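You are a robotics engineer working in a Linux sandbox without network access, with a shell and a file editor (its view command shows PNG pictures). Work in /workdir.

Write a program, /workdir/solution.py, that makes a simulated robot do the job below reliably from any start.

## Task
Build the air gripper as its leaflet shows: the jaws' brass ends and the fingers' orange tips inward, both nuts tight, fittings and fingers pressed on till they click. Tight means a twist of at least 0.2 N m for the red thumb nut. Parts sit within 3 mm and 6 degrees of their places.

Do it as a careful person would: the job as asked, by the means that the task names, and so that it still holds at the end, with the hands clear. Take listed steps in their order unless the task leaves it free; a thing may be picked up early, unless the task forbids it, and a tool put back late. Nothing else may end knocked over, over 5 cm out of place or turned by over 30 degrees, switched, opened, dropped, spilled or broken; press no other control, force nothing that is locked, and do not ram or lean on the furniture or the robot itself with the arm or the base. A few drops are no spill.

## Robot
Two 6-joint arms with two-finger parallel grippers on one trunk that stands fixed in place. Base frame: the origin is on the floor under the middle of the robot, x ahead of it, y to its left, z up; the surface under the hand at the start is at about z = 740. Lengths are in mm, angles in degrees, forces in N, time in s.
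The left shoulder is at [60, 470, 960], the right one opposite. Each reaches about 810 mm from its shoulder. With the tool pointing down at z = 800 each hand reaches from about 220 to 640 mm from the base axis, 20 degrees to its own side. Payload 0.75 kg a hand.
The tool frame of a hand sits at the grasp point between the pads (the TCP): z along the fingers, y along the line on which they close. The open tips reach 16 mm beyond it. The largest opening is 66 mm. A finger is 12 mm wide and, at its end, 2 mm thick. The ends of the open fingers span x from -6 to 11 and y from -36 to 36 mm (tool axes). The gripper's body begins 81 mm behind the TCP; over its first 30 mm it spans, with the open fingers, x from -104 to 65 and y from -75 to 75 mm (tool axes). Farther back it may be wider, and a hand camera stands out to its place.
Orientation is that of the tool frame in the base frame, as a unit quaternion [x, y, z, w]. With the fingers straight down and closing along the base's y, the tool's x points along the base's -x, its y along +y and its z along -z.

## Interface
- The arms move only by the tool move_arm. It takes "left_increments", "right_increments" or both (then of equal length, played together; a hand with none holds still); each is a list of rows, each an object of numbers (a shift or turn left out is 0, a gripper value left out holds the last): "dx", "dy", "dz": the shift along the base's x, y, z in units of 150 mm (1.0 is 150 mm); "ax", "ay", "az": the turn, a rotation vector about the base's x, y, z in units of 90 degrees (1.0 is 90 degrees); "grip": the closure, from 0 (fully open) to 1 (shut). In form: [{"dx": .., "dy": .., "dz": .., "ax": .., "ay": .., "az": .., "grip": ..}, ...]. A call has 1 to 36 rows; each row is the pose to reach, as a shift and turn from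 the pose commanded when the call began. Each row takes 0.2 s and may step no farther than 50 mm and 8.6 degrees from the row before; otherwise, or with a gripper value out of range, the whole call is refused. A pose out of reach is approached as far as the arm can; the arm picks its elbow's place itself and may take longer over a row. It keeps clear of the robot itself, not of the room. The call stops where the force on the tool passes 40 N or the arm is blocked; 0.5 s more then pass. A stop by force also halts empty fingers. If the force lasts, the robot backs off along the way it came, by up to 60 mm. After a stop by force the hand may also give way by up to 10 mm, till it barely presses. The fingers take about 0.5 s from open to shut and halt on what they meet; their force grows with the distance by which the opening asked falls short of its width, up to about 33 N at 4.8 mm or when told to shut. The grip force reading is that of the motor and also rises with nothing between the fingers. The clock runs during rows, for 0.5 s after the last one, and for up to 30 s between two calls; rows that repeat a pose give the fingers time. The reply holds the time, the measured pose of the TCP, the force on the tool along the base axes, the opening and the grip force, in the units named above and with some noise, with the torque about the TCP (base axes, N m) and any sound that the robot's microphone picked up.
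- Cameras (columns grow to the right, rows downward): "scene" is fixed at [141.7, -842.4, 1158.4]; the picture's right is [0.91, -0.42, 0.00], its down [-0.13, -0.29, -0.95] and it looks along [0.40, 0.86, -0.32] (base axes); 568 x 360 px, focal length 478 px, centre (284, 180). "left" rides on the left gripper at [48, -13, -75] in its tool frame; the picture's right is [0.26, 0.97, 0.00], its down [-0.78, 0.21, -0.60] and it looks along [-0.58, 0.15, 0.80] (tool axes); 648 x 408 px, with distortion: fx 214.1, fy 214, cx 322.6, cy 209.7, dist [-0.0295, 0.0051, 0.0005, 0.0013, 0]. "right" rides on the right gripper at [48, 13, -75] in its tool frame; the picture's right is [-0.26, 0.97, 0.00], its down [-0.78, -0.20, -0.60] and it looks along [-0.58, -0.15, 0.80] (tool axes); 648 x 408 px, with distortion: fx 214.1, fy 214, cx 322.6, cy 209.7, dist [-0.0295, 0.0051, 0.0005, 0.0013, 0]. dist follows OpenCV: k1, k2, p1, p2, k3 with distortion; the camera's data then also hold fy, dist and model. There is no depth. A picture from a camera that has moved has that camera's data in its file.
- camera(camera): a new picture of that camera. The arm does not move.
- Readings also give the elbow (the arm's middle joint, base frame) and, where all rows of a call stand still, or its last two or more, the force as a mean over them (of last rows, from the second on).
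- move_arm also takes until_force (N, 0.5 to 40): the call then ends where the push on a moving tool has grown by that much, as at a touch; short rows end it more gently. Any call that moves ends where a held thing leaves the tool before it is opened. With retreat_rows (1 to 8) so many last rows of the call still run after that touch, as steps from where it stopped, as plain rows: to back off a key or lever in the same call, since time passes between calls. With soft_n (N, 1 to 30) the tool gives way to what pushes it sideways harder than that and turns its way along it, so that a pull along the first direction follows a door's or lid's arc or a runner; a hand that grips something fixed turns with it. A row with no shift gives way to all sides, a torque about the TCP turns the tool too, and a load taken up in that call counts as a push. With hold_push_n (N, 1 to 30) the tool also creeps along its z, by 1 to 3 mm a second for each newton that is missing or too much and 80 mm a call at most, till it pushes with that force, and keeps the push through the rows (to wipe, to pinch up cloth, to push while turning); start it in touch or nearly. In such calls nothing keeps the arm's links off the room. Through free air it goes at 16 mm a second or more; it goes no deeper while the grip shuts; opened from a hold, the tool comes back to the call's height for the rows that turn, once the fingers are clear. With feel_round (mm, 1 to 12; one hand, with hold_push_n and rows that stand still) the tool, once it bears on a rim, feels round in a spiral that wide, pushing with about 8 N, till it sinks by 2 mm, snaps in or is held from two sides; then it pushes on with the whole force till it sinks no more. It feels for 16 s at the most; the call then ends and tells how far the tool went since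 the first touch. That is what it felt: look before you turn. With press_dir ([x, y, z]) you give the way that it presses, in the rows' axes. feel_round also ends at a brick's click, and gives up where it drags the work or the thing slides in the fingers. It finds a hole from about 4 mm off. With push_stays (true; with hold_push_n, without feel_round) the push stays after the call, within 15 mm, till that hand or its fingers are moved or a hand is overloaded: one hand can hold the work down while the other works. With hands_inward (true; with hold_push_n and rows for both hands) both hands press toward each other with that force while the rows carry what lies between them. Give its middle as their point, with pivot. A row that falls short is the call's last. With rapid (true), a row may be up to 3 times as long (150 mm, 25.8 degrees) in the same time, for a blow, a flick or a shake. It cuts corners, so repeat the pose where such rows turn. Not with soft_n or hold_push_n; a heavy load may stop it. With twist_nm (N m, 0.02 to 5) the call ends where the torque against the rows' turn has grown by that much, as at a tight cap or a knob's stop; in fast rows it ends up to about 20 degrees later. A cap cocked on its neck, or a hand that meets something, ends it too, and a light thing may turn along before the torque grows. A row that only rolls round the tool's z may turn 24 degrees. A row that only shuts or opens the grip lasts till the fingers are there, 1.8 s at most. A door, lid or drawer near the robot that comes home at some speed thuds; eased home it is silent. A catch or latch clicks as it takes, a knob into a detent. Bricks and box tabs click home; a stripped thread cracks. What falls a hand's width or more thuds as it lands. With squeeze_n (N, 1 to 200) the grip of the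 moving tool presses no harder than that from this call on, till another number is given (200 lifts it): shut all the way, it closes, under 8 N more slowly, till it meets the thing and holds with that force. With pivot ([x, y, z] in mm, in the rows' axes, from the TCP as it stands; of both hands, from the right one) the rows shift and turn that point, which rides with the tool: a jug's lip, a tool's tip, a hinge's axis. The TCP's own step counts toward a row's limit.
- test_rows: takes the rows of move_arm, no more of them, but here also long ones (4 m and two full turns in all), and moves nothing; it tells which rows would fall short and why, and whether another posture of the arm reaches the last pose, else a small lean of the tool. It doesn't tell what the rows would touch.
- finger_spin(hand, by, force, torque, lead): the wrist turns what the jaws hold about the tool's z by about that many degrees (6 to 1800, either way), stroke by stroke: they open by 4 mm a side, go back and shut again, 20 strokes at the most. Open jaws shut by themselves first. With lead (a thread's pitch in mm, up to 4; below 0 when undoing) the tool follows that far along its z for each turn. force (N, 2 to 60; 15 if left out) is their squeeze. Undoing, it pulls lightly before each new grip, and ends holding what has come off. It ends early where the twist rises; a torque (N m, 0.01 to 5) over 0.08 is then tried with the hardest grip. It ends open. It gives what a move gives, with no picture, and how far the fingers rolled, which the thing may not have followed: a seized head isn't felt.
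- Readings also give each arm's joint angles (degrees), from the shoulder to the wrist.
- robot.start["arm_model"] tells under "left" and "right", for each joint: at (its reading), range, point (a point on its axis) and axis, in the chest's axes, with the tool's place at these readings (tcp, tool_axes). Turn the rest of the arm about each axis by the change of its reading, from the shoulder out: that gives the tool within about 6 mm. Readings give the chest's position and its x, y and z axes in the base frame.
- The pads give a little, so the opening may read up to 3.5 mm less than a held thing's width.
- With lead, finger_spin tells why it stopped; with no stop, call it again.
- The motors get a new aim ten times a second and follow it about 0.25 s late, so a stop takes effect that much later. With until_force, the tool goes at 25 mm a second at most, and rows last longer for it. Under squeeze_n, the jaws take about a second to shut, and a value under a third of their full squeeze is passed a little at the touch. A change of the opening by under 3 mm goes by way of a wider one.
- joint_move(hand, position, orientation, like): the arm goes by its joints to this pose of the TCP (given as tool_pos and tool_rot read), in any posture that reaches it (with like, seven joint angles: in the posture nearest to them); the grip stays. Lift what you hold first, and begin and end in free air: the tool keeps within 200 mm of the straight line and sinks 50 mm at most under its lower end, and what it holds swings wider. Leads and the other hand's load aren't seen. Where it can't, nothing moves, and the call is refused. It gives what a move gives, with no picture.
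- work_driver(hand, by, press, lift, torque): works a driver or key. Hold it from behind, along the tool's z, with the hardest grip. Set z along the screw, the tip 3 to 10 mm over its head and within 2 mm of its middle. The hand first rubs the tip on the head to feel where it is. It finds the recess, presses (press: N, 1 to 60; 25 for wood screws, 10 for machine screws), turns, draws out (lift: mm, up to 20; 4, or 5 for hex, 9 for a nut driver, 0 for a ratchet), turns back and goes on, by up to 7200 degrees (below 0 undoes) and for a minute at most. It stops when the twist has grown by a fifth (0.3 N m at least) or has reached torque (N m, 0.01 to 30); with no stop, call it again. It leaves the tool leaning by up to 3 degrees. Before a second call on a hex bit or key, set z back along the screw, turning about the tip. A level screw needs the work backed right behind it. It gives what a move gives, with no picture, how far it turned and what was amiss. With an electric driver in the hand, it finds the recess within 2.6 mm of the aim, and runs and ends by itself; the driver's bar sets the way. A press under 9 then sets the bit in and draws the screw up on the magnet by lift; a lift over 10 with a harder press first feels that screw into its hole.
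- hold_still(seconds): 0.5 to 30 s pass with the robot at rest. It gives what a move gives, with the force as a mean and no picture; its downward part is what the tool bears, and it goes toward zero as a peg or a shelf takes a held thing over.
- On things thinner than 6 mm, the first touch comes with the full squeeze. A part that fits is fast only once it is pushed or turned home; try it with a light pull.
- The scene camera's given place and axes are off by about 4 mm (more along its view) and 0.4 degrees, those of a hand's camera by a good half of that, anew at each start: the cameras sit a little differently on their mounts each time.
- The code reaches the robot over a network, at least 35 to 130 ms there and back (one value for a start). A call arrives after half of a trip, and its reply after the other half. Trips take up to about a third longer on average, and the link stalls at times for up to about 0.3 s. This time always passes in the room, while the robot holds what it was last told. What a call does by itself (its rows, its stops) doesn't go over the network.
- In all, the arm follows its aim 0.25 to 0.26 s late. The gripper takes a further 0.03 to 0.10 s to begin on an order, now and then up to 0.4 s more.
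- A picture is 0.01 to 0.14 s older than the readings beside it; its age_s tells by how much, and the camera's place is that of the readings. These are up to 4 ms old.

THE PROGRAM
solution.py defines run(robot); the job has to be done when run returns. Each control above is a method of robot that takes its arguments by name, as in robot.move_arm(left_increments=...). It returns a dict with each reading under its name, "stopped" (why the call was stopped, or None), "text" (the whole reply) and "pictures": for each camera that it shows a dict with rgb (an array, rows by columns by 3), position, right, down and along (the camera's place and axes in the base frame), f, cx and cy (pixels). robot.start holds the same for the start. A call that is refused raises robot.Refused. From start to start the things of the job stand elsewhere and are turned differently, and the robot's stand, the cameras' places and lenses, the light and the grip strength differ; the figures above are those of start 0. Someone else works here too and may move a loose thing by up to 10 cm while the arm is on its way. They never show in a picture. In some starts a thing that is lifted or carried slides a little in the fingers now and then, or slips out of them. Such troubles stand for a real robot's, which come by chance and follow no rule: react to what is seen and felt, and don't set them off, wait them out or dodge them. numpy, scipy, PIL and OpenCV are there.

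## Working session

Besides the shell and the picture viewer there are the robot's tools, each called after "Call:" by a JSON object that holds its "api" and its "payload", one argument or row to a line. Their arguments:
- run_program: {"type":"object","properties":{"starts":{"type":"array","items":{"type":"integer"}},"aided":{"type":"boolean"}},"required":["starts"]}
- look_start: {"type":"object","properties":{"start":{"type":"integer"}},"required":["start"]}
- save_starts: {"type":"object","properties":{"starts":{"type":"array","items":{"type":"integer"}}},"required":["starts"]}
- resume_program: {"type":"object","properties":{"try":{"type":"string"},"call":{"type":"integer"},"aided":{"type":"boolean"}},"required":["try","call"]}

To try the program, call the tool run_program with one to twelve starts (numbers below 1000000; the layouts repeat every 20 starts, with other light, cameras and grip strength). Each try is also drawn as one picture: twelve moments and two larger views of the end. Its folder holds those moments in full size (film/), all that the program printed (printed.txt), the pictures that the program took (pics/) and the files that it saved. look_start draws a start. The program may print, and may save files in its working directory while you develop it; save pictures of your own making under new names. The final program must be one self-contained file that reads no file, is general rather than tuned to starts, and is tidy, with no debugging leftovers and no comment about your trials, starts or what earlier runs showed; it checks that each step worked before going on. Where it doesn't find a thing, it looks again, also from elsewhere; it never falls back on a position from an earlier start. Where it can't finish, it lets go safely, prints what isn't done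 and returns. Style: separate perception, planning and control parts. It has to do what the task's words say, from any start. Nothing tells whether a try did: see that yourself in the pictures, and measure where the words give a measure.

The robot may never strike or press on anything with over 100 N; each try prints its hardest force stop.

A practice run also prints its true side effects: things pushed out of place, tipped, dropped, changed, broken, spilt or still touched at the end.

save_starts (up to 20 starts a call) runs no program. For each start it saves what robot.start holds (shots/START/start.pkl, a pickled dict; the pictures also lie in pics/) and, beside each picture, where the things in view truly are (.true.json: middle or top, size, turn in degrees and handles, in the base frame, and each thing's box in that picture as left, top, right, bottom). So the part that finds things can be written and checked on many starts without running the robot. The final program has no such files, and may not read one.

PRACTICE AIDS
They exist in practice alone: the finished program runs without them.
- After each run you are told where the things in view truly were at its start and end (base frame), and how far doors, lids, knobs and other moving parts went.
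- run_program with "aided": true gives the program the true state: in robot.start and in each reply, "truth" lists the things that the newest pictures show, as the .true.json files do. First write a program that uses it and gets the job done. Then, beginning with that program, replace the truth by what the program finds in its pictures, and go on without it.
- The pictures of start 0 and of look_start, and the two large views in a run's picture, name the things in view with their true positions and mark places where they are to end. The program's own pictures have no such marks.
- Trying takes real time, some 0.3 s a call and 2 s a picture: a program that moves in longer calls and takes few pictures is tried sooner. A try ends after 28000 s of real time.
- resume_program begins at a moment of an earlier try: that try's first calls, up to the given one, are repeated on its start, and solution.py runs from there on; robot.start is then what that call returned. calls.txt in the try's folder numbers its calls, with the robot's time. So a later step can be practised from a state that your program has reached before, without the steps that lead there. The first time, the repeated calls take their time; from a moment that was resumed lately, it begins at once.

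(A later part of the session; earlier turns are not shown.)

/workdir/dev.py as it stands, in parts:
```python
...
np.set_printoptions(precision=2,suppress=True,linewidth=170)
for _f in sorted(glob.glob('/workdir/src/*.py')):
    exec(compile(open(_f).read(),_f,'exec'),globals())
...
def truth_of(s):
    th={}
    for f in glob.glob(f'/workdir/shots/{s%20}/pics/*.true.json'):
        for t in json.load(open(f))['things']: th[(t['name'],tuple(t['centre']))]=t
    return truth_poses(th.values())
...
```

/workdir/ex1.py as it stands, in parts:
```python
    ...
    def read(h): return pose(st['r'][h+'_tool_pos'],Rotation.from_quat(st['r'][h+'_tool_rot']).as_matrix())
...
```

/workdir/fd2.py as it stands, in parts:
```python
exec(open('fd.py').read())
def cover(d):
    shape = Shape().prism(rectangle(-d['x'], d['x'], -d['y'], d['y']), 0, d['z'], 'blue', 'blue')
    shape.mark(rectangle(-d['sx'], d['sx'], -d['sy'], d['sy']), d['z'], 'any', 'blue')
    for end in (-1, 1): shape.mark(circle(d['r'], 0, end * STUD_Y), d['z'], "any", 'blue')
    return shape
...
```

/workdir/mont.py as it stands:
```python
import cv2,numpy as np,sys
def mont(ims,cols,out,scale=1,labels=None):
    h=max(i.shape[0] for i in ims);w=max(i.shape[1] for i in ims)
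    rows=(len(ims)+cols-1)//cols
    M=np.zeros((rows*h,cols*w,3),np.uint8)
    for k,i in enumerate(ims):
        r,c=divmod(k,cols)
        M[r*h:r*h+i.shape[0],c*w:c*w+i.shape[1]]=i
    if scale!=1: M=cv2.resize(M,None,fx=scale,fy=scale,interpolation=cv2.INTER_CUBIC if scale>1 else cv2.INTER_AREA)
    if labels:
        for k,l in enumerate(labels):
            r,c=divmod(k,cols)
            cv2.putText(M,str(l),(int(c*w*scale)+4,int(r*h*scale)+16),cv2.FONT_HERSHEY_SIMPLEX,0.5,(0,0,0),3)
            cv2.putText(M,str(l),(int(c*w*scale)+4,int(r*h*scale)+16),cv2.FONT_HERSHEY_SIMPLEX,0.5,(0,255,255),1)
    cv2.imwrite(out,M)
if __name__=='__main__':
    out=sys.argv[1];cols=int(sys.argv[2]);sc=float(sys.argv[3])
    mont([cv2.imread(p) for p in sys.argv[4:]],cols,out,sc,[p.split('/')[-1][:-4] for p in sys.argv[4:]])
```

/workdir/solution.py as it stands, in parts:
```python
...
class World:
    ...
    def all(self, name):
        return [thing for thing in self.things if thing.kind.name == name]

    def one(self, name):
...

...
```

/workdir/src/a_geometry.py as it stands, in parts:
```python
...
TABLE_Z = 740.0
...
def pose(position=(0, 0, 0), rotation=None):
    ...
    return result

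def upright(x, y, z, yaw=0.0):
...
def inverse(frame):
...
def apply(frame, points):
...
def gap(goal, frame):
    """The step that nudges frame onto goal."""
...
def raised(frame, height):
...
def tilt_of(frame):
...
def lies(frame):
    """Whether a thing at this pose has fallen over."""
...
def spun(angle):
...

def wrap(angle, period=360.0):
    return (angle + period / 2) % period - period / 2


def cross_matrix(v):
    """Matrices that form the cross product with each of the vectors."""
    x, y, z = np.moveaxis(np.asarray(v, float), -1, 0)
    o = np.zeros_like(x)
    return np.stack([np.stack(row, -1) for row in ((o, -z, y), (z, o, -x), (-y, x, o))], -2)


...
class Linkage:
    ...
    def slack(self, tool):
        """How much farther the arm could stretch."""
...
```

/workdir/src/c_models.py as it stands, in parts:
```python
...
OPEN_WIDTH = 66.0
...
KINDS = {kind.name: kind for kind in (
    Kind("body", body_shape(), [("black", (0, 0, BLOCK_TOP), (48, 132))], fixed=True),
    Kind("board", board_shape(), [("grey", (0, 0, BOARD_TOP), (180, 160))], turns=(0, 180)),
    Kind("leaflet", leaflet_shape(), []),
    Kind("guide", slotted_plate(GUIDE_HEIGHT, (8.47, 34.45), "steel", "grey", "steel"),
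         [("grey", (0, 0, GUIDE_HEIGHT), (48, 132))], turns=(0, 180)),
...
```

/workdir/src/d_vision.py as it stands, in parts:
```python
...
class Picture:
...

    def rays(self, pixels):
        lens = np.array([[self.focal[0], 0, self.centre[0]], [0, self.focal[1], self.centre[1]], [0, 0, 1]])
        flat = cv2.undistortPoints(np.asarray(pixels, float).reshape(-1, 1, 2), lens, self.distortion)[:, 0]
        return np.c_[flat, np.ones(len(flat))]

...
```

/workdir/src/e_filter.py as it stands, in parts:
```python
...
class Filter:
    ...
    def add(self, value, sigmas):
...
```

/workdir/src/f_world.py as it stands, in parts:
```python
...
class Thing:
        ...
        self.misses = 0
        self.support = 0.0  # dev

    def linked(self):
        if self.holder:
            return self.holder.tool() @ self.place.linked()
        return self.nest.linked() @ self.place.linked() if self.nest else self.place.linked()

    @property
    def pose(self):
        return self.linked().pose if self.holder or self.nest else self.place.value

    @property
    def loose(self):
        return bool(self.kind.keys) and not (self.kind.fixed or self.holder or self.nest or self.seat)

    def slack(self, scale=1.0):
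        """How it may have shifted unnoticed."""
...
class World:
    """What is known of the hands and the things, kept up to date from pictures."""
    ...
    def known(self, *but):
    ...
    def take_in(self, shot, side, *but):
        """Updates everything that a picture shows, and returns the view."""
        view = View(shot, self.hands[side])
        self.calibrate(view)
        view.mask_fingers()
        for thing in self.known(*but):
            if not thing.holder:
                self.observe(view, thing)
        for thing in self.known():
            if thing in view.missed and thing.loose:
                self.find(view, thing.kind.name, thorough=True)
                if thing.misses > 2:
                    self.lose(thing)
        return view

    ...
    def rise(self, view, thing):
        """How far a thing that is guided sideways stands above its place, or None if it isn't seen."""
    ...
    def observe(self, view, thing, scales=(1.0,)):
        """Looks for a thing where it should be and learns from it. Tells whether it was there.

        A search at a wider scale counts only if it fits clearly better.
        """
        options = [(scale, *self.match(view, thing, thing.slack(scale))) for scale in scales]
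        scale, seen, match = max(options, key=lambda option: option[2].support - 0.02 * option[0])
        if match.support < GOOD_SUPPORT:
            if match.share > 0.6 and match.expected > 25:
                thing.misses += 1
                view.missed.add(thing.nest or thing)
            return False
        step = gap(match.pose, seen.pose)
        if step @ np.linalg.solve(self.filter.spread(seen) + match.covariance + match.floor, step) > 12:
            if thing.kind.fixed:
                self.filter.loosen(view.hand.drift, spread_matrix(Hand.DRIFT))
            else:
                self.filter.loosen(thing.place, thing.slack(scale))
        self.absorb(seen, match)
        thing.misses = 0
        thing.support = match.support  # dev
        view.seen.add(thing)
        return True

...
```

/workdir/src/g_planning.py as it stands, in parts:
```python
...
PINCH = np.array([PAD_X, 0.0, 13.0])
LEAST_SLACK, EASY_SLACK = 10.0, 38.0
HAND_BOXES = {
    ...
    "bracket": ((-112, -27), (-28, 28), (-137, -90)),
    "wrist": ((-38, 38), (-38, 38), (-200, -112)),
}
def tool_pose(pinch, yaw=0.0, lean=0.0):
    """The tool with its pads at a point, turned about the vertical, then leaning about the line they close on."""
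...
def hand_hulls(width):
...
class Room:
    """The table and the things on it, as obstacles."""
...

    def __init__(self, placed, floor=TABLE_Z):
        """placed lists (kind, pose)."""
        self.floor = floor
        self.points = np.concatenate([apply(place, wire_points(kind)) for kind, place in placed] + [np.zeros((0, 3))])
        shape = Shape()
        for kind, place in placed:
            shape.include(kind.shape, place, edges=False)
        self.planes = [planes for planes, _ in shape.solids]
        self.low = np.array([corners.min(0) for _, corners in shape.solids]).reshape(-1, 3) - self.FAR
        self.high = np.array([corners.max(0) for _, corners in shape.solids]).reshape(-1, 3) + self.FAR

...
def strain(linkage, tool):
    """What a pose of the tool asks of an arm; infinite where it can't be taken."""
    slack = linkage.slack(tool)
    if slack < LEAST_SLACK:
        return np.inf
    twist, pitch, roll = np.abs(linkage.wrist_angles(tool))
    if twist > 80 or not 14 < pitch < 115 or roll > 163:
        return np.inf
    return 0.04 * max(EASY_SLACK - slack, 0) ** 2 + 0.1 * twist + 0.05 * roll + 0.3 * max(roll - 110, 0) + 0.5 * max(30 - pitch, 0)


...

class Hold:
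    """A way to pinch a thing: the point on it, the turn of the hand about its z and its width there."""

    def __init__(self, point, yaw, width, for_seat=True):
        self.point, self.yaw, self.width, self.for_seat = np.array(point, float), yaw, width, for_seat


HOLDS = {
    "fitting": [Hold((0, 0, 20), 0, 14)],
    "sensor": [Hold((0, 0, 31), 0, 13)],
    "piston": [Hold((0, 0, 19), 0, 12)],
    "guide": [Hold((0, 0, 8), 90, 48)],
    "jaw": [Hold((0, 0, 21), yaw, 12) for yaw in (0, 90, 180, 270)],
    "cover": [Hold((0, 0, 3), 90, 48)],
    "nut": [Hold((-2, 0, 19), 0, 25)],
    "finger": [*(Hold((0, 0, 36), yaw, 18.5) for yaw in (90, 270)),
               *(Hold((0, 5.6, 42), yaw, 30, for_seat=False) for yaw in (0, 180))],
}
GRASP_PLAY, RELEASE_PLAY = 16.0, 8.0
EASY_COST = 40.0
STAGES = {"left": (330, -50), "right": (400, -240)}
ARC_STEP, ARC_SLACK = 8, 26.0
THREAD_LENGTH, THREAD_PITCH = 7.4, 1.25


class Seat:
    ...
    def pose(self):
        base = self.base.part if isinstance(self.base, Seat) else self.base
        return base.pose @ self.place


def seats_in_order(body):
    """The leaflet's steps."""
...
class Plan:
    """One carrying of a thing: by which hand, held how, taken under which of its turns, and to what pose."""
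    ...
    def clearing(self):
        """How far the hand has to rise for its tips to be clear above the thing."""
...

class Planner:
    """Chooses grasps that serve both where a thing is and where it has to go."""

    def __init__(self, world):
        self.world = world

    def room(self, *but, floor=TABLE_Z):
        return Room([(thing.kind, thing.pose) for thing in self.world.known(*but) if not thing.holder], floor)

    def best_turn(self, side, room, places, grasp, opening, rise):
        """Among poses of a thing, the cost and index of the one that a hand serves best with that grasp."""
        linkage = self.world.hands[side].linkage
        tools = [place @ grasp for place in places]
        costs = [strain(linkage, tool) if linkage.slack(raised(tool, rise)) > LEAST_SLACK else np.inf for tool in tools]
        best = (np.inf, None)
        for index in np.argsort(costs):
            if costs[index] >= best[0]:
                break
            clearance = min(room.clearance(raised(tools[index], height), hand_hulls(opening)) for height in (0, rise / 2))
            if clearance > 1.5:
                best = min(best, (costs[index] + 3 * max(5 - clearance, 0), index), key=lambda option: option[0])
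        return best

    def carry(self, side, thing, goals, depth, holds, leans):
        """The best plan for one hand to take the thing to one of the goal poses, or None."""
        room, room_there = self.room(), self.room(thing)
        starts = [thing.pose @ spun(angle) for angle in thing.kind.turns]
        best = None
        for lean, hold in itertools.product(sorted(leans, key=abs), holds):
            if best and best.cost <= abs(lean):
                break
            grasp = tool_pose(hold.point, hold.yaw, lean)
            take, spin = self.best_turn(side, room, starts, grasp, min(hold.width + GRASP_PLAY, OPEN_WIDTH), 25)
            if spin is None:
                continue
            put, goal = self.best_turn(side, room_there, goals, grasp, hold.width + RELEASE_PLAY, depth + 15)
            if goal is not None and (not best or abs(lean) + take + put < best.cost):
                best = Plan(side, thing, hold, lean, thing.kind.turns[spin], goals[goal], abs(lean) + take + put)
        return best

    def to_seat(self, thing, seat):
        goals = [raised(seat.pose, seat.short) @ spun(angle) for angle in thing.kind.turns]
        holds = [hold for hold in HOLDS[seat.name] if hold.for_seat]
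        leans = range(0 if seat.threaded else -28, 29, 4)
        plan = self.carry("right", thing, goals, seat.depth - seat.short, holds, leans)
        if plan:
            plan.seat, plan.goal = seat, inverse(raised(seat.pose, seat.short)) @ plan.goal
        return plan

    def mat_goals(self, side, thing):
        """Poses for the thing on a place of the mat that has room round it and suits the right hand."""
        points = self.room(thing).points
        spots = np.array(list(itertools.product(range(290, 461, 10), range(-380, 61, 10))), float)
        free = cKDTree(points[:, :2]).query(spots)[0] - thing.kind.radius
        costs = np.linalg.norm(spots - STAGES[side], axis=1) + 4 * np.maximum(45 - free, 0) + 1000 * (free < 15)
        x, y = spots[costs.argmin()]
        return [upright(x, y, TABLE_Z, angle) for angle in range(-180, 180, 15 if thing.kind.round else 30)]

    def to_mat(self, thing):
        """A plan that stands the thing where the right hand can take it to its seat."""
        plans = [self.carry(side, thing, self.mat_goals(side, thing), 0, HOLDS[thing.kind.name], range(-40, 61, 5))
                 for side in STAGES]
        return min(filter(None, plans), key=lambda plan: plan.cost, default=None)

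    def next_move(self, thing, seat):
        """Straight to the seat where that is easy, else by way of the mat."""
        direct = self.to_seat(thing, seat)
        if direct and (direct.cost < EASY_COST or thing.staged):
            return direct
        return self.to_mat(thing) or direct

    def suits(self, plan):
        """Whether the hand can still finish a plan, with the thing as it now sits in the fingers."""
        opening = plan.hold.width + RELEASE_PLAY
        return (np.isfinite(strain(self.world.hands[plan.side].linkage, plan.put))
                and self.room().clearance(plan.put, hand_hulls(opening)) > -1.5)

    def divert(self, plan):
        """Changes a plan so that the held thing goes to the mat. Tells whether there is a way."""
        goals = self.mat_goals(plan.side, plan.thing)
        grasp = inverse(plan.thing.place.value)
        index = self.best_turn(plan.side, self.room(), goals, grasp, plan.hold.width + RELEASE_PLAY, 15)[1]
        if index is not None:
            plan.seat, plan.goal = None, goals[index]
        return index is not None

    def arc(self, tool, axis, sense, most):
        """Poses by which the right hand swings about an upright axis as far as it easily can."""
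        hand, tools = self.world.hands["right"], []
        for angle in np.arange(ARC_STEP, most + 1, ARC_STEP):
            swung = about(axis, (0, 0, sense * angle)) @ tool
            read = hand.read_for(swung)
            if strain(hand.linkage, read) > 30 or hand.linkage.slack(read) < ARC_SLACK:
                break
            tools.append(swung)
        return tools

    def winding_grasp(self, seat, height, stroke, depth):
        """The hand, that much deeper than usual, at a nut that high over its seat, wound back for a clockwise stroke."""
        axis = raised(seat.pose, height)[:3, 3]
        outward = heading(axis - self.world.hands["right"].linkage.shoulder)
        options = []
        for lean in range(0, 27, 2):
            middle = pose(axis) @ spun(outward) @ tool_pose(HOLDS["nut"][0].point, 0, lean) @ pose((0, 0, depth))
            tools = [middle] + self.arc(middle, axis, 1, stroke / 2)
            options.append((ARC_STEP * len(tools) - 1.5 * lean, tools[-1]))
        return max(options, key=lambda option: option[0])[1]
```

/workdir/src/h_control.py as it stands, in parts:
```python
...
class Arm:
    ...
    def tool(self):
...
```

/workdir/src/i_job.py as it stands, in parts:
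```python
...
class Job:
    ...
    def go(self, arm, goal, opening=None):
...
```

```bash
cd /workdir && cat > ed.py <<'E'
def sub(path, old, new, count=1):
    s=open(path).read()
    assert s.count(old)>=1, (path, old)
    assert count!=1 or s.count(old)==1, (path, old, s.count(old))
    open(path,'w').write(s.replace(old,new))
def between(path, a, b, new):
    s=open(path).read();i=s.index(a);j=s.index(b,i) if b else len(s)
    open(path,'w').write(s[:i]+new+s[j:])
A,B,C,D,E,F,G,H,I=['/workdir/src/'+n+'.py' for n in 'a_geometry b_shapes c_models d_vision e_filter f_world g_planning h_control i_job'.split()]
E
python3 - <<'EE'
from ed import *
between(A,'def wrap(','def cross_matrix','')
open('dev.py','a').write('def wrap(angle, period=360.0):\n    return (angle + period / 2) % period - period / 2\n')
between(D,'    def rays(','    def cover(','')
sub(F,'view.missed.add(thing.nest or thing)','view.missed.add(thing)')
sub(F,'''        for thing in self.known():
            if thing in view.missed and thing.loose:''','''        nested = {thing for thing in self.things if thing.nest}
        if nested & view.missed and not nested & view.seen:
            view.missed.add(self.one("board"))
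        for thing in self.known():
            if thing in view.missed and thing.loose:''')
sub(G,'"wrist": ((-38, 38), (-38, 38), (-200, -112))','"wrist": ((-38, 38), (-38, 38), (-235, -112))')
sub(G,'LEAST_SLACK, EASY_SLACK = 10.0, 38.0','LEAST_SLACK, EASY_SLACK = 10.0, 38.0')
sub(G,'''    def __init__(self, placed, floor=TABLE_Z):''','''    def __init__(self, placed, floor):''')
sub(G,'''        base = self.base.part if isinstance(self.base, Seat) else self.base
''','''        base = self.base.part or self.base if isinstance(self.base, Seat) else self.base
''')
between(G,'    @property\n    def clearing','    @property\n    def take','''    def clearing(self, place):
        """How far the hand has to rise for its tips to be clear above the thing at a pose."""
        return ((self.thing.kind.corners - self.hold.point) @ place[2, :3]).max() + 8

''')
between(G,'class Planner:','    def suits(','''class Planner:
    """Chooses grasps that serve both where a thing is and where it has to go.

    foreseen are seats that count as filled. failed are poses of the tool that led to a setback.
    """

    def __init__(self, world, foreseen=()):
        self.world = world
        self.foreseen = [(KINDS[seat.name], seat.pose) for seat in foreseen]
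        self.failed = []

    def room(self, *but, also=(), floor=TABLE_Z - MAT_GRAZE):
        placed = [(thing.kind, thing.pose) for thing in self.world.known(*but) if not thing.holder]
        return Room([*placed, *self.foreseen, *also], floor)

    def effort(self, side, tool, rise):
        """The cost of a pose at which the hand takes or leaves a thing, and above which it must be able to rise."""
        linkage = self.world.hands[side].linkage
        lean, roll = 180 - tilt_of(tool), abs(np.degrees(np.arcsin(tool[2, 1])))
        if lean > MOST_LEAN or roll > 20 or linkage.slack(raised(tool, rise)) < LEAST_SLACK:
            return np.inf
        failures = sum(np.abs(gap(tool, other)).max() < 7 for other in self.failed)
        return strain(linkage, tool) + 0.5 * lean + roll + 25 * failures

    def best_turn(self, side, room, places, grasp, opening, rise):
        """Among poses of a thing, the cost and index of the one that a hand serves best with that grasp."""
        tools = [place @ grasp for place in places]
        costs = [self.effort(side, tool, rise) for tool in tools]
        best = (np.inf, None)
        for index in np.argsort(costs):
            if costs[index] >= best[0]:
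                break
            clearance = min(room.clearance(raised(tools[index], height), hand_hulls(opening)) for height in (0, rise / 2))
            if clearance > 1.5:
                best = min(best, (costs[index] + 3 * max(5 - clearance, 0), index), key=lambda option: option[0])
        return best

    def carry(self, side, thing, start, goals, depth, holds, leans):
        """The best plan for one hand to take the thing from a pose to one of the goal poses, or None."""
        room, room_there = self.room(thing, also=[(thing.kind, start)]), self.room(thing)
        starts = [start @ spun(angle) for angle in thing.kind.turns]
        best = None
        for lean, hold in itertools.product(sorted(leans, key=abs), holds):
            if best and best.cost <= abs(lean) and not lies(start):
                break
            grasp = tool_pose(hold.point, hold.yaw, lean)
            take, spin = self.best_turn(side, room, starts, grasp, min(hold.width + GRASP_PLAY, OPEN_WIDTH), 25)
            if spin is None:
                continue
            put, goal = self.best_turn(side, room_there, goals, grasp, hold.width + RELEASE_PLAY, depth + 15)
            if goal is not None and (not best or take + put < best.cost):
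                best = Plan(side, thing, hold, lean, thing.kind.turns[spin], goals[goal], take + put)
        return best

    def to_seat(self, thing, seat):
        goals = [raised(seat.pose, seat.short) @ spun(angle) for angle in thing.kind.turns]
        holds = [hold for hold in HOLDS[seat.name] if hold.for_seat]
        leans = range(0 if seat.threaded else -28, 29, 4)
        plan = self.carry("right", thing, thing.pose, goals, seat.depth - seat.short, holds, leans)
        if plan:
            plan.seat, plan.goal = seat, inverse(raised(seat.pose, seat.short)) @ plan.goal
        return plan

    def mat_goals(self, side, thing, rest):
        """Poses for the thing, so resting, on a place of the mat that has room round it and suits the right hand."""
        points = self.room(thing).points
        spots = np.array(list(itertools.product(range(290, 461, 10), range(-380, 61, 10))), float)
        free = cKDTree(points[:, :2]).query(spots)[0] - thing.kind.radius
        costs = np.linalg.norm(spots - STAGES[side], axis=1) + 4 * np.maximum(45 - free, 0) + 1000 * (free < 15)
        x, y = spots[costs.argmin()]
        step = 15 if thing.kind.round and not lies(rest) else 30
        return [upright(x, y, TABLE_Z, angle) @ rest for angle in range(-180, 180, step)]

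    def stand_up(self, side, thing, start):
        """A plan that stands the thing upright where the right hand can take it to its seat."""
        leans = range(-60, 61, 5)
        return self.carry(side, thing, start, self.mat_goals(side, thing, thing.kind.rests[0]), 0, HOLDS[thing.kind.name], leans)

    def lay_ready(self, side, thing):
        """A plan that lays a fallen thing on its side in such a way that the same hand can then stand it up."""
        plans = []
        for rest in thing.kind.rests:
            if 60 < tilt_of(rest) < 120:
                goals = [goal for goal in self.mat_goals(side, thing, rest) if self.stand_up(side, thing, goal)]
                leans = range(-175, 181, 5)
                plans.append(self.carry(side, thing, thing.pose, goals, 0, HOLDS[thing.kind.name], leans))
        return cheapest(plans)

    def to_mat(self, thing):
        plan = cheapest(self.stand_up(side, thing, thing.pose) for side in STAGES)
        if plan or not lies(thing.pose):
            return plan
        return self.lay_ready("right", thing) or self.lay_ready("left", thing)

    def next_move(self, thing, seat):
        """Straight to the seat where that is easy, else by way of the mat."""
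        direct = self.to_seat(thing, seat)
        if direct and (direct.cost < EASY_COST or thing.staged):
            return direct
        return self.to_mat(thing) or direct

''')
sub(G,'''class Planner:''','''def cheapest(plans):
    return min(filter(None, plans), key=lambda plan: plan.cost, default=None)


class Planner:''')
sub(G,'GRASP_PLAY, RELEASE_PLAY = 16.0, 8.0\n','GRASP_PLAY, RELEASE_PLAY = 16.0, 8.0\nMAT_GRAZE, MOST_LEAN = 2.5, 62.0\n')
sub(G,'goals = self.mat_goals(plan.side, plan.thing)\n','goals = self.mat_goals(plan.side, plan.thing, plan.thing.kind.rests[0])\n')
EE
cat > t4.py <<'E'
from dev import *
LEAF={0:(719,-88,0),1:(711,-75,-1),2:(724,-114,1),3:(708,-100,1),4:(715,-90,-1),5:(716,-127,1),6:(730,-103,-1),7:(730,-123,0),8:(723,-128,-2),9:(718,-128,-1),10:(726,-119,0),16:(661,-15,1),19:(676,11,-9)}
def world_of(s):
    st=pickle.load(open(f'shots/{s}/start.pkl','rb'));W=World(st);tr=truth_of(s);x,y,a=LEAF.get(s,(720,-110,0))
    for n,T in tr+[('body',upright(525,-120,740)),('leaflet',upright(x,y,740,a))]:
        t=[t for t in W.all(n) if not t.known][0];t.place.value=T;t.known=True
    return W
def lean_of(p): return f"{p.side[0]}{p.lean}/{p.cost:.0f}" if p else 'NONE'
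def slack_of(W,p): return W.hands[p.side].linkage.slack(p.take) if p else 0
if __name__=='__main__':
  for s in map(int,sys.argv[1:]):
    W=world_of(s);P=Planner(W);out=[];t0=time.time();seats=seats_in_order(W.one('body'))
    for name,k in (('jaw',7),('finger',12)):
        for t in W.all(name):
            now=P.to_mat(t);L=Planner(W,seats[:k]);later=L.to_mat(t)
            out.append(f"{name[:3]}({t.pose[0,3]:.0f},{t.pose[1,3]:.0f}) {lean_of(now)} s{slack_of(W,now):.0f} | {lean_of(later)} s{slack_of(W,later):.0f};")
    print(s,' '.join(out),round(time.time()-t0))
E
(python3 t4.py 0 1 2 3 4 5 6 7 8 9 > /tmp/a.txt &  python3 t4.py 10 11 12 13 14 15 16 17 18 19 > /tmp/b.txt; wait; cat /tmp/a.txt /tmp/b.txt)
```

```text
0 jaw(615,-202) r10/33 s22 | r10/33 s22; jaw(563,-354) r0/1 s87 | r0/1 s87; fin(637,-281) r10/18 s29 | r10/18 s29; fin(650,-363) r10/15 s40 | r10/15 s40; 2
1 jaw(624,-130) r25/53 s23 | NONE s0; jaw(605,-304) r0/2 s33 | r0/2 s33; fin(677,-229) r30/44 s38 | r30/44 s38; fin(743,-330) r35/53 s29 | r35/53 s29; 2
2 jaw(655,-167) r25/47 s24 | r25/52 s24; jaw(598,-385) r0/3 s59 | r0/3 s59; fin(601,-264) r5/8 s36 | r5/8 s36; fin(553,-406) r0/1 s105 | r0/1 s105; 2
3 jaw(672,-149) r35/60 s35 | r35/67 s35; jaw(610,-239) r5/15 s25 | r5/15 s25; fin(658,-258) r20/36 s30 | r20/36 s30; fin(677,-326) r15/31 s24 | r15/31 s24; 2
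4 jaw(613,-231) r10/12 s35 | r10/12 s35; jaw(618,-291) r5/9 s32 | r5/9 s32; fin(665,-163) r40/82 s16 | r-40/83 s11; fin(616,-387) r0/1 s38 | r0/1 s38; 2
5 jaw(586,-294) r0/1 s49 | r0/1 s49; jaw(606,-375) r0/3 s49 | r0/3 s49; fin(648,-213) r25/37 s34 | r25/37 s34; fin(676,-283) r25/37 s37 | r25/37 s37; 2
6 jaw(669,-206) r25/43 s30 | r25/43 s30; jaw(631,-267) r10/20 s29 | r10/20 s29; fin(678,-280) r20/37 s25 | r20/37 s25; fin(650,-355) r10/13 s39 | r10/13 s39; 2
7 jaw(619,-195) r15/27 s25 | r15/35 s25; jaw(655,-207) r-30/53 s40 | r-30/53 s40; fin(655,-156) r30/44 s31 | r25/56 s15; fin(684,-253) r25/42 s26 | r25/42 s26; 3
8 jaw(574,-328) r0/2 s70 | r0/2 s70; jaw(541,-281) r0/1 s86 | r0/1 s86; fin(588,-276) r0/2 s41 | r0/2 s41; fin(686,-326) r20/29 s32 | r20/29 s32; 1
9 jaw(682,-167) r30/65 s16 | r30/65 s16; jaw(591,-342) r0/0 s57 | r0/0 s57; fin(620,-137) r20/43 s17 | NONE s0; fin(571,-262) r0/1 s53 | r0/1 s53; 2
10 jaw(608,-252) r5/9 s31 | r5/9 s31; jaw(604,-343) r0/1 s44 | r0/1 s44; fin(695,-230) r-30/58 s24 | r35/60 s34; fin(653,-317) r10/24 s24 | r10/24 s24; 2
11 jaw(636,-223) r15/24 s30 | r15/24 s30; jaw(538,-359) r0/1 s113 | r0/1 s113; fin(620,-307) r5/6 s37 | r5/6 s37; fin(554,-267) r0/2 s72 | r0/2 s72; 2
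12 jaw(568,-297) r0/1 s66 | r0/1 s66; jaw(623,-356) r0/7 s30 | r0/7 s30; fin(640,-307) r10/14 s36 | r10/14 s36; fin(624,-403) r0/1 s35 | r0/1 s35; 1
13 jaw(609,-260) r5/9 s32 | r5/9 s32; jaw(620,-370) r0/2 s35 | r0/2 s35; fin(630,-193) r20/36 s29 | r15/48 s14; fin(647,-252) r15/25 s30 | r15/25 s30; 2
14 jaw(658,-186) r-30/58 s19 | r-30/58 s19; jaw(620,-308) r5/7 s36 | r5/7 s36; fin(666,-286) r20/28 s40 | r20/28 s40; fin(633,-365) r5/6 s39 | r5/6 s39; 2
15 jaw(607,-255) r5/8 s33 | r5/8 s33; jaw(636,-374) r5/8 s36 | r5/8 s36; fin(628,-181) r20/35 s26 | r-15/56 s15; fin(586,-407) r0/1 s73 | r0/1 s73; 3
16 jaw(628,-129) r-30/46 s33 | r-30/46 s33; jaw(636,-340) r5/9 s31 | r5/9 s31; fin(640,-282) r10/20 s26 | r10/20 s26; fin(619,-393) r0/1 s38 | r0/1 s38; 2
17 jaw(647,-209) r20/32 s32 | r20/32 s32; jaw(632,-354) r5/6 s37 | r5/6 s37; fin(667,-280) r-25/40 s32 | r-25/42 s27; fin(691,-359) r20/28 s36 | r20/28 s36; 3
18 jaw(629,-278) r10/13 s39 | r10/13 s39; jaw(623,-362) r0/4 s30 | r0/4 s30; fin(634,-223) r20/32 s34 | r20/32 s34; fin(695,-305) r25/44 s26 | r25/44 s26; 2
19 jaw(532,-240) r0/3 s80 | r0/3 s80; jaw(747,-270) NONE s0 | NONE s0; fin(571,-286) r0/1 s58 | r0/1 s58; fin(578,-370) r0/1 s75 | r0/1 s75; 1
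```

```bash
cd /workdir && python3 - <<'EE'
from ed import *
between(G,'class Hold:','GRASP_PLAY,','''class Hold:
    """A way to pinch a thing: the point on it, the turn of the hand about its z and its width there.

    A skewed hold meets a square part on its edges, which is a last resort for reaching it.
    """

    def __init__(self, point, yaw, width, for_seat=True):
        self.point, self.yaw, self.width = np.array(point, float), yaw, width
        self.skewed = yaw % 90 != 0
        self.for_seat = for_seat and not self.skewed


HOLDS = {
    "fitting": [Hold((0, 0, 20), 0, 14)],
    "sensor": [Hold((0, 0, 31), 0, 13)],
    "piston": [Hold((0, 0, 19), 0, 12)],
    "guide": [Hold((0, 0, 8), 90, 48)],
    "jaw": [Hold((0, 0, 21), yaw + skew, 13 if skew else 12) for skew in (0, -20, 20) for yaw in (0, 90, 180, 270)],
    "cover": [Hold((0, 0, 3), 90, 48)],
    "nut": [Hold((-2, 0, 19), 0, 25)],
    "finger": [*(Hold((0, 0, 36), yaw + skew, 21 if skew else 18.5) for skew in (0, -15, 15) for yaw in (90, 270)),
               *(Hold((0, 5.6, 42), yaw, 30, for_seat=False) for yaw in (0, 180))],
}
''')
sub(G,'''            if best and best.cost <= abs(lean) and not lies(start):
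                break
''','''            extra = SKEW_COST * hold.skewed
            if best and best.cost <= extra + abs(lean) * (not lies(start)):
                continue
''')
sub(G,'''(not best or take + put < best.cost):
                best = Plan(side, thing, hold, lean, thing.kind.turns[spin], goals[goal], take + put)''','''(not best or take + put + extra < best.cost):
                best = Plan(side, thing, hold, lean, thing.kind.turns[spin], goals[goal], take + put + extra)''')
sub(G,'EASY_COST = 40.0','EASY_COST, SKEW_COST = 40.0, 30.0')
sub(G,'''    if slack < LEAST_SLACK:
        return np.inf
''','''    if slack < LEAST_SLACK:
        return np.inf
    stretch = 0.04 * max(EASY_SLACK - slack, 0) ** 2 + 6 * max(LEAST_SLACK + 6 - slack, 0)
''')
sub(G,'return 0.04 * max(EASY_SLACK - slack, 0) ** 2 + 0.1 * twist','return stretch + 0.1 * twist')
EE
sed -i 's|def lean_of(p): .*|def lean_of(p): return f"{p.side[0]}{p.lean}{chr(42)*p.hold.skewed}/{p.cost:.0f}" if p else "NONE"|' t4.py
(python3 t4.py 1 2 3 4 7 9  > /tmp/a.txt &  python3 t4.py 10 13 14 15 16 19 > /tmp/b.txt; wait; cat /tmp/a.txt /tmp/b.txt)
```

```text
1 jaw(624,-130) r25/53 s23 | NONE s0; jaw(605,-304) r0/2 s33 | r0/2 s33; fin(677,-229) r30/44 s38 | r30/44 s38; fin(743,-330) r35/53 s29 | r35/53 s29; 3
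2 jaw(655,-167) r25/47 s24 | r25/52 s24; jaw(598,-385) r0/3 s59 | r0/3 s59; fin(601,-264) r5/8 s36 | r5/8 s36; fin(553,-406) r0/1 s105 | r0/1 s105; 2
3 jaw(672,-149) r35/60 s35 | r35/67 s35; jaw(610,-239) r5/15 s25 | r5/15 s25; fin(658,-258) r20/36 s30 | r20/36 s30; fin(677,-326) r15/31 s24 | r15/31 s24; 3
4 jaw(613,-231) r10/12 s35 | r10/12 s35; jaw(618,-291) r5/9 s32 | r5/9 s32; fin(665,-163) r40/82 s16 | r-35*/86 s28; fin(616,-387) r0/1 s38 | r0/1 s38; 4
7 jaw(619,-195) r15/27 s25 | r15/35 s25; jaw(655,-207) r-30/53 s40 | r-30/53 s40; fin(655,-156) r30/44 s31 | r25/62 s15; fin(684,-253) r25/42 s26 | r25/42 s26; 4
9 jaw(682,-167) r30/66 s16 | r30/66 s16; jaw(591,-342) r0/0 s57 | r0/0 s57; fin(620,-137) r20/43 s17 | r40*/114 s20; fin(571,-262) r0/1 s53 | r0/1 s53; 2
10 jaw(608,-252) r5/9 s31 | r5/9 s31; jaw(604,-343) r0/1 s44 | r0/1 s44; fin(695,-230) r-30/58 s24 | r35/60 s34; fin(653,-317) r10/24 s24 | r10/24 s24; 2
13 jaw(609,-260) r5/9 s32 | r5/9 s32; jaw(620,-370) r0/2 s35 | r0/2 s35; fin(630,-193) r20/36 s29 | r-15/50 s18; fin(647,-252) r15/25 s30 | r15/25 s30; 2
14 jaw(658,-186) r-30/58 s19 | r-30/58 s19; jaw(620,-308) r5/7 s36 | r5/7 s36; fin(666,-286) r20/28 s40 | r20/28 s40; fin(633,-365) r5/6 s39 | r5/6 s39; 3
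15 jaw(607,-255) r5/8 s33 | r5/8 s33; jaw(636,-374) r5/8 s36 | r5/8 s36; fin(628,-181) r20/35 s26 | r-15/59 s15; fin(586,-407) r0/1 s73 | r0/1 s73; 4
16 jaw(628,-129) r-30/46 s33 | r-30/46 s33; jaw(636,-340) r5/9 s31 | r5/9 s31; fin(640,-282) r10/20 s26 | r10/20 s26; fin(619,-393) r0/1 s38 | r0/1 s38; 3
19 jaw(532,-240) r0/3 s80 | r0/3 s80; jaw(747,-270) r40*/107 s22 | r40*/107 s22; fin(571,-286) r0/1 s58 | r0/1 s58; fin(578,-370) r0/1 s75 | r0/1 s75; 2
```

```bash
cd /workdir && cat > t18.py <<'E'
from t4 import *
rng=np.random.default_rng(int(sys.argv[1]));W=world_of(0);name=sys.argv[2]
for t in W.all('jaw')+W.all('finger')+W.all('cover'): t.known=False
t=W.all(name)[0];t.known=True;P=Planner(W);bad=[];n=0;hard=0
while n<130:
    x,y=rng.uniform(560,760),rng.uniform(-420,-100);a=rng.uniform(-180,180)
    L=upright(720,-110,740) if rng.random()<.7 else upright(670,0,740,-5)
    W.one('leaflet').place.value=L;q=apply(inverse(L),(x,y,740))
    if (q[0]>-32 and abs(q[1])<245) or (x<615 and y>-235): continue
    t.place.value=upright(x,y,740,a);n+=1;p=P.to_mat(t)
    if not p: bad.append(f"({x:.0f},{y:.0f},{a%90:.0f},L{L[0,3]:.0f})")
    elif slack_of(W,p)<15: hard+=1
print(name,n,len(bad),hard,' '.join(bad))
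E
(python3 t18.py 1 jaw > /tmp/a.txt &  python3 t18.py 2 finger > /tmp/b.txt; wait; cat /tmp/a.txt /tmp/b.txt)
```

```text
jaw 130 0 1 
finger 130 0 1 
```

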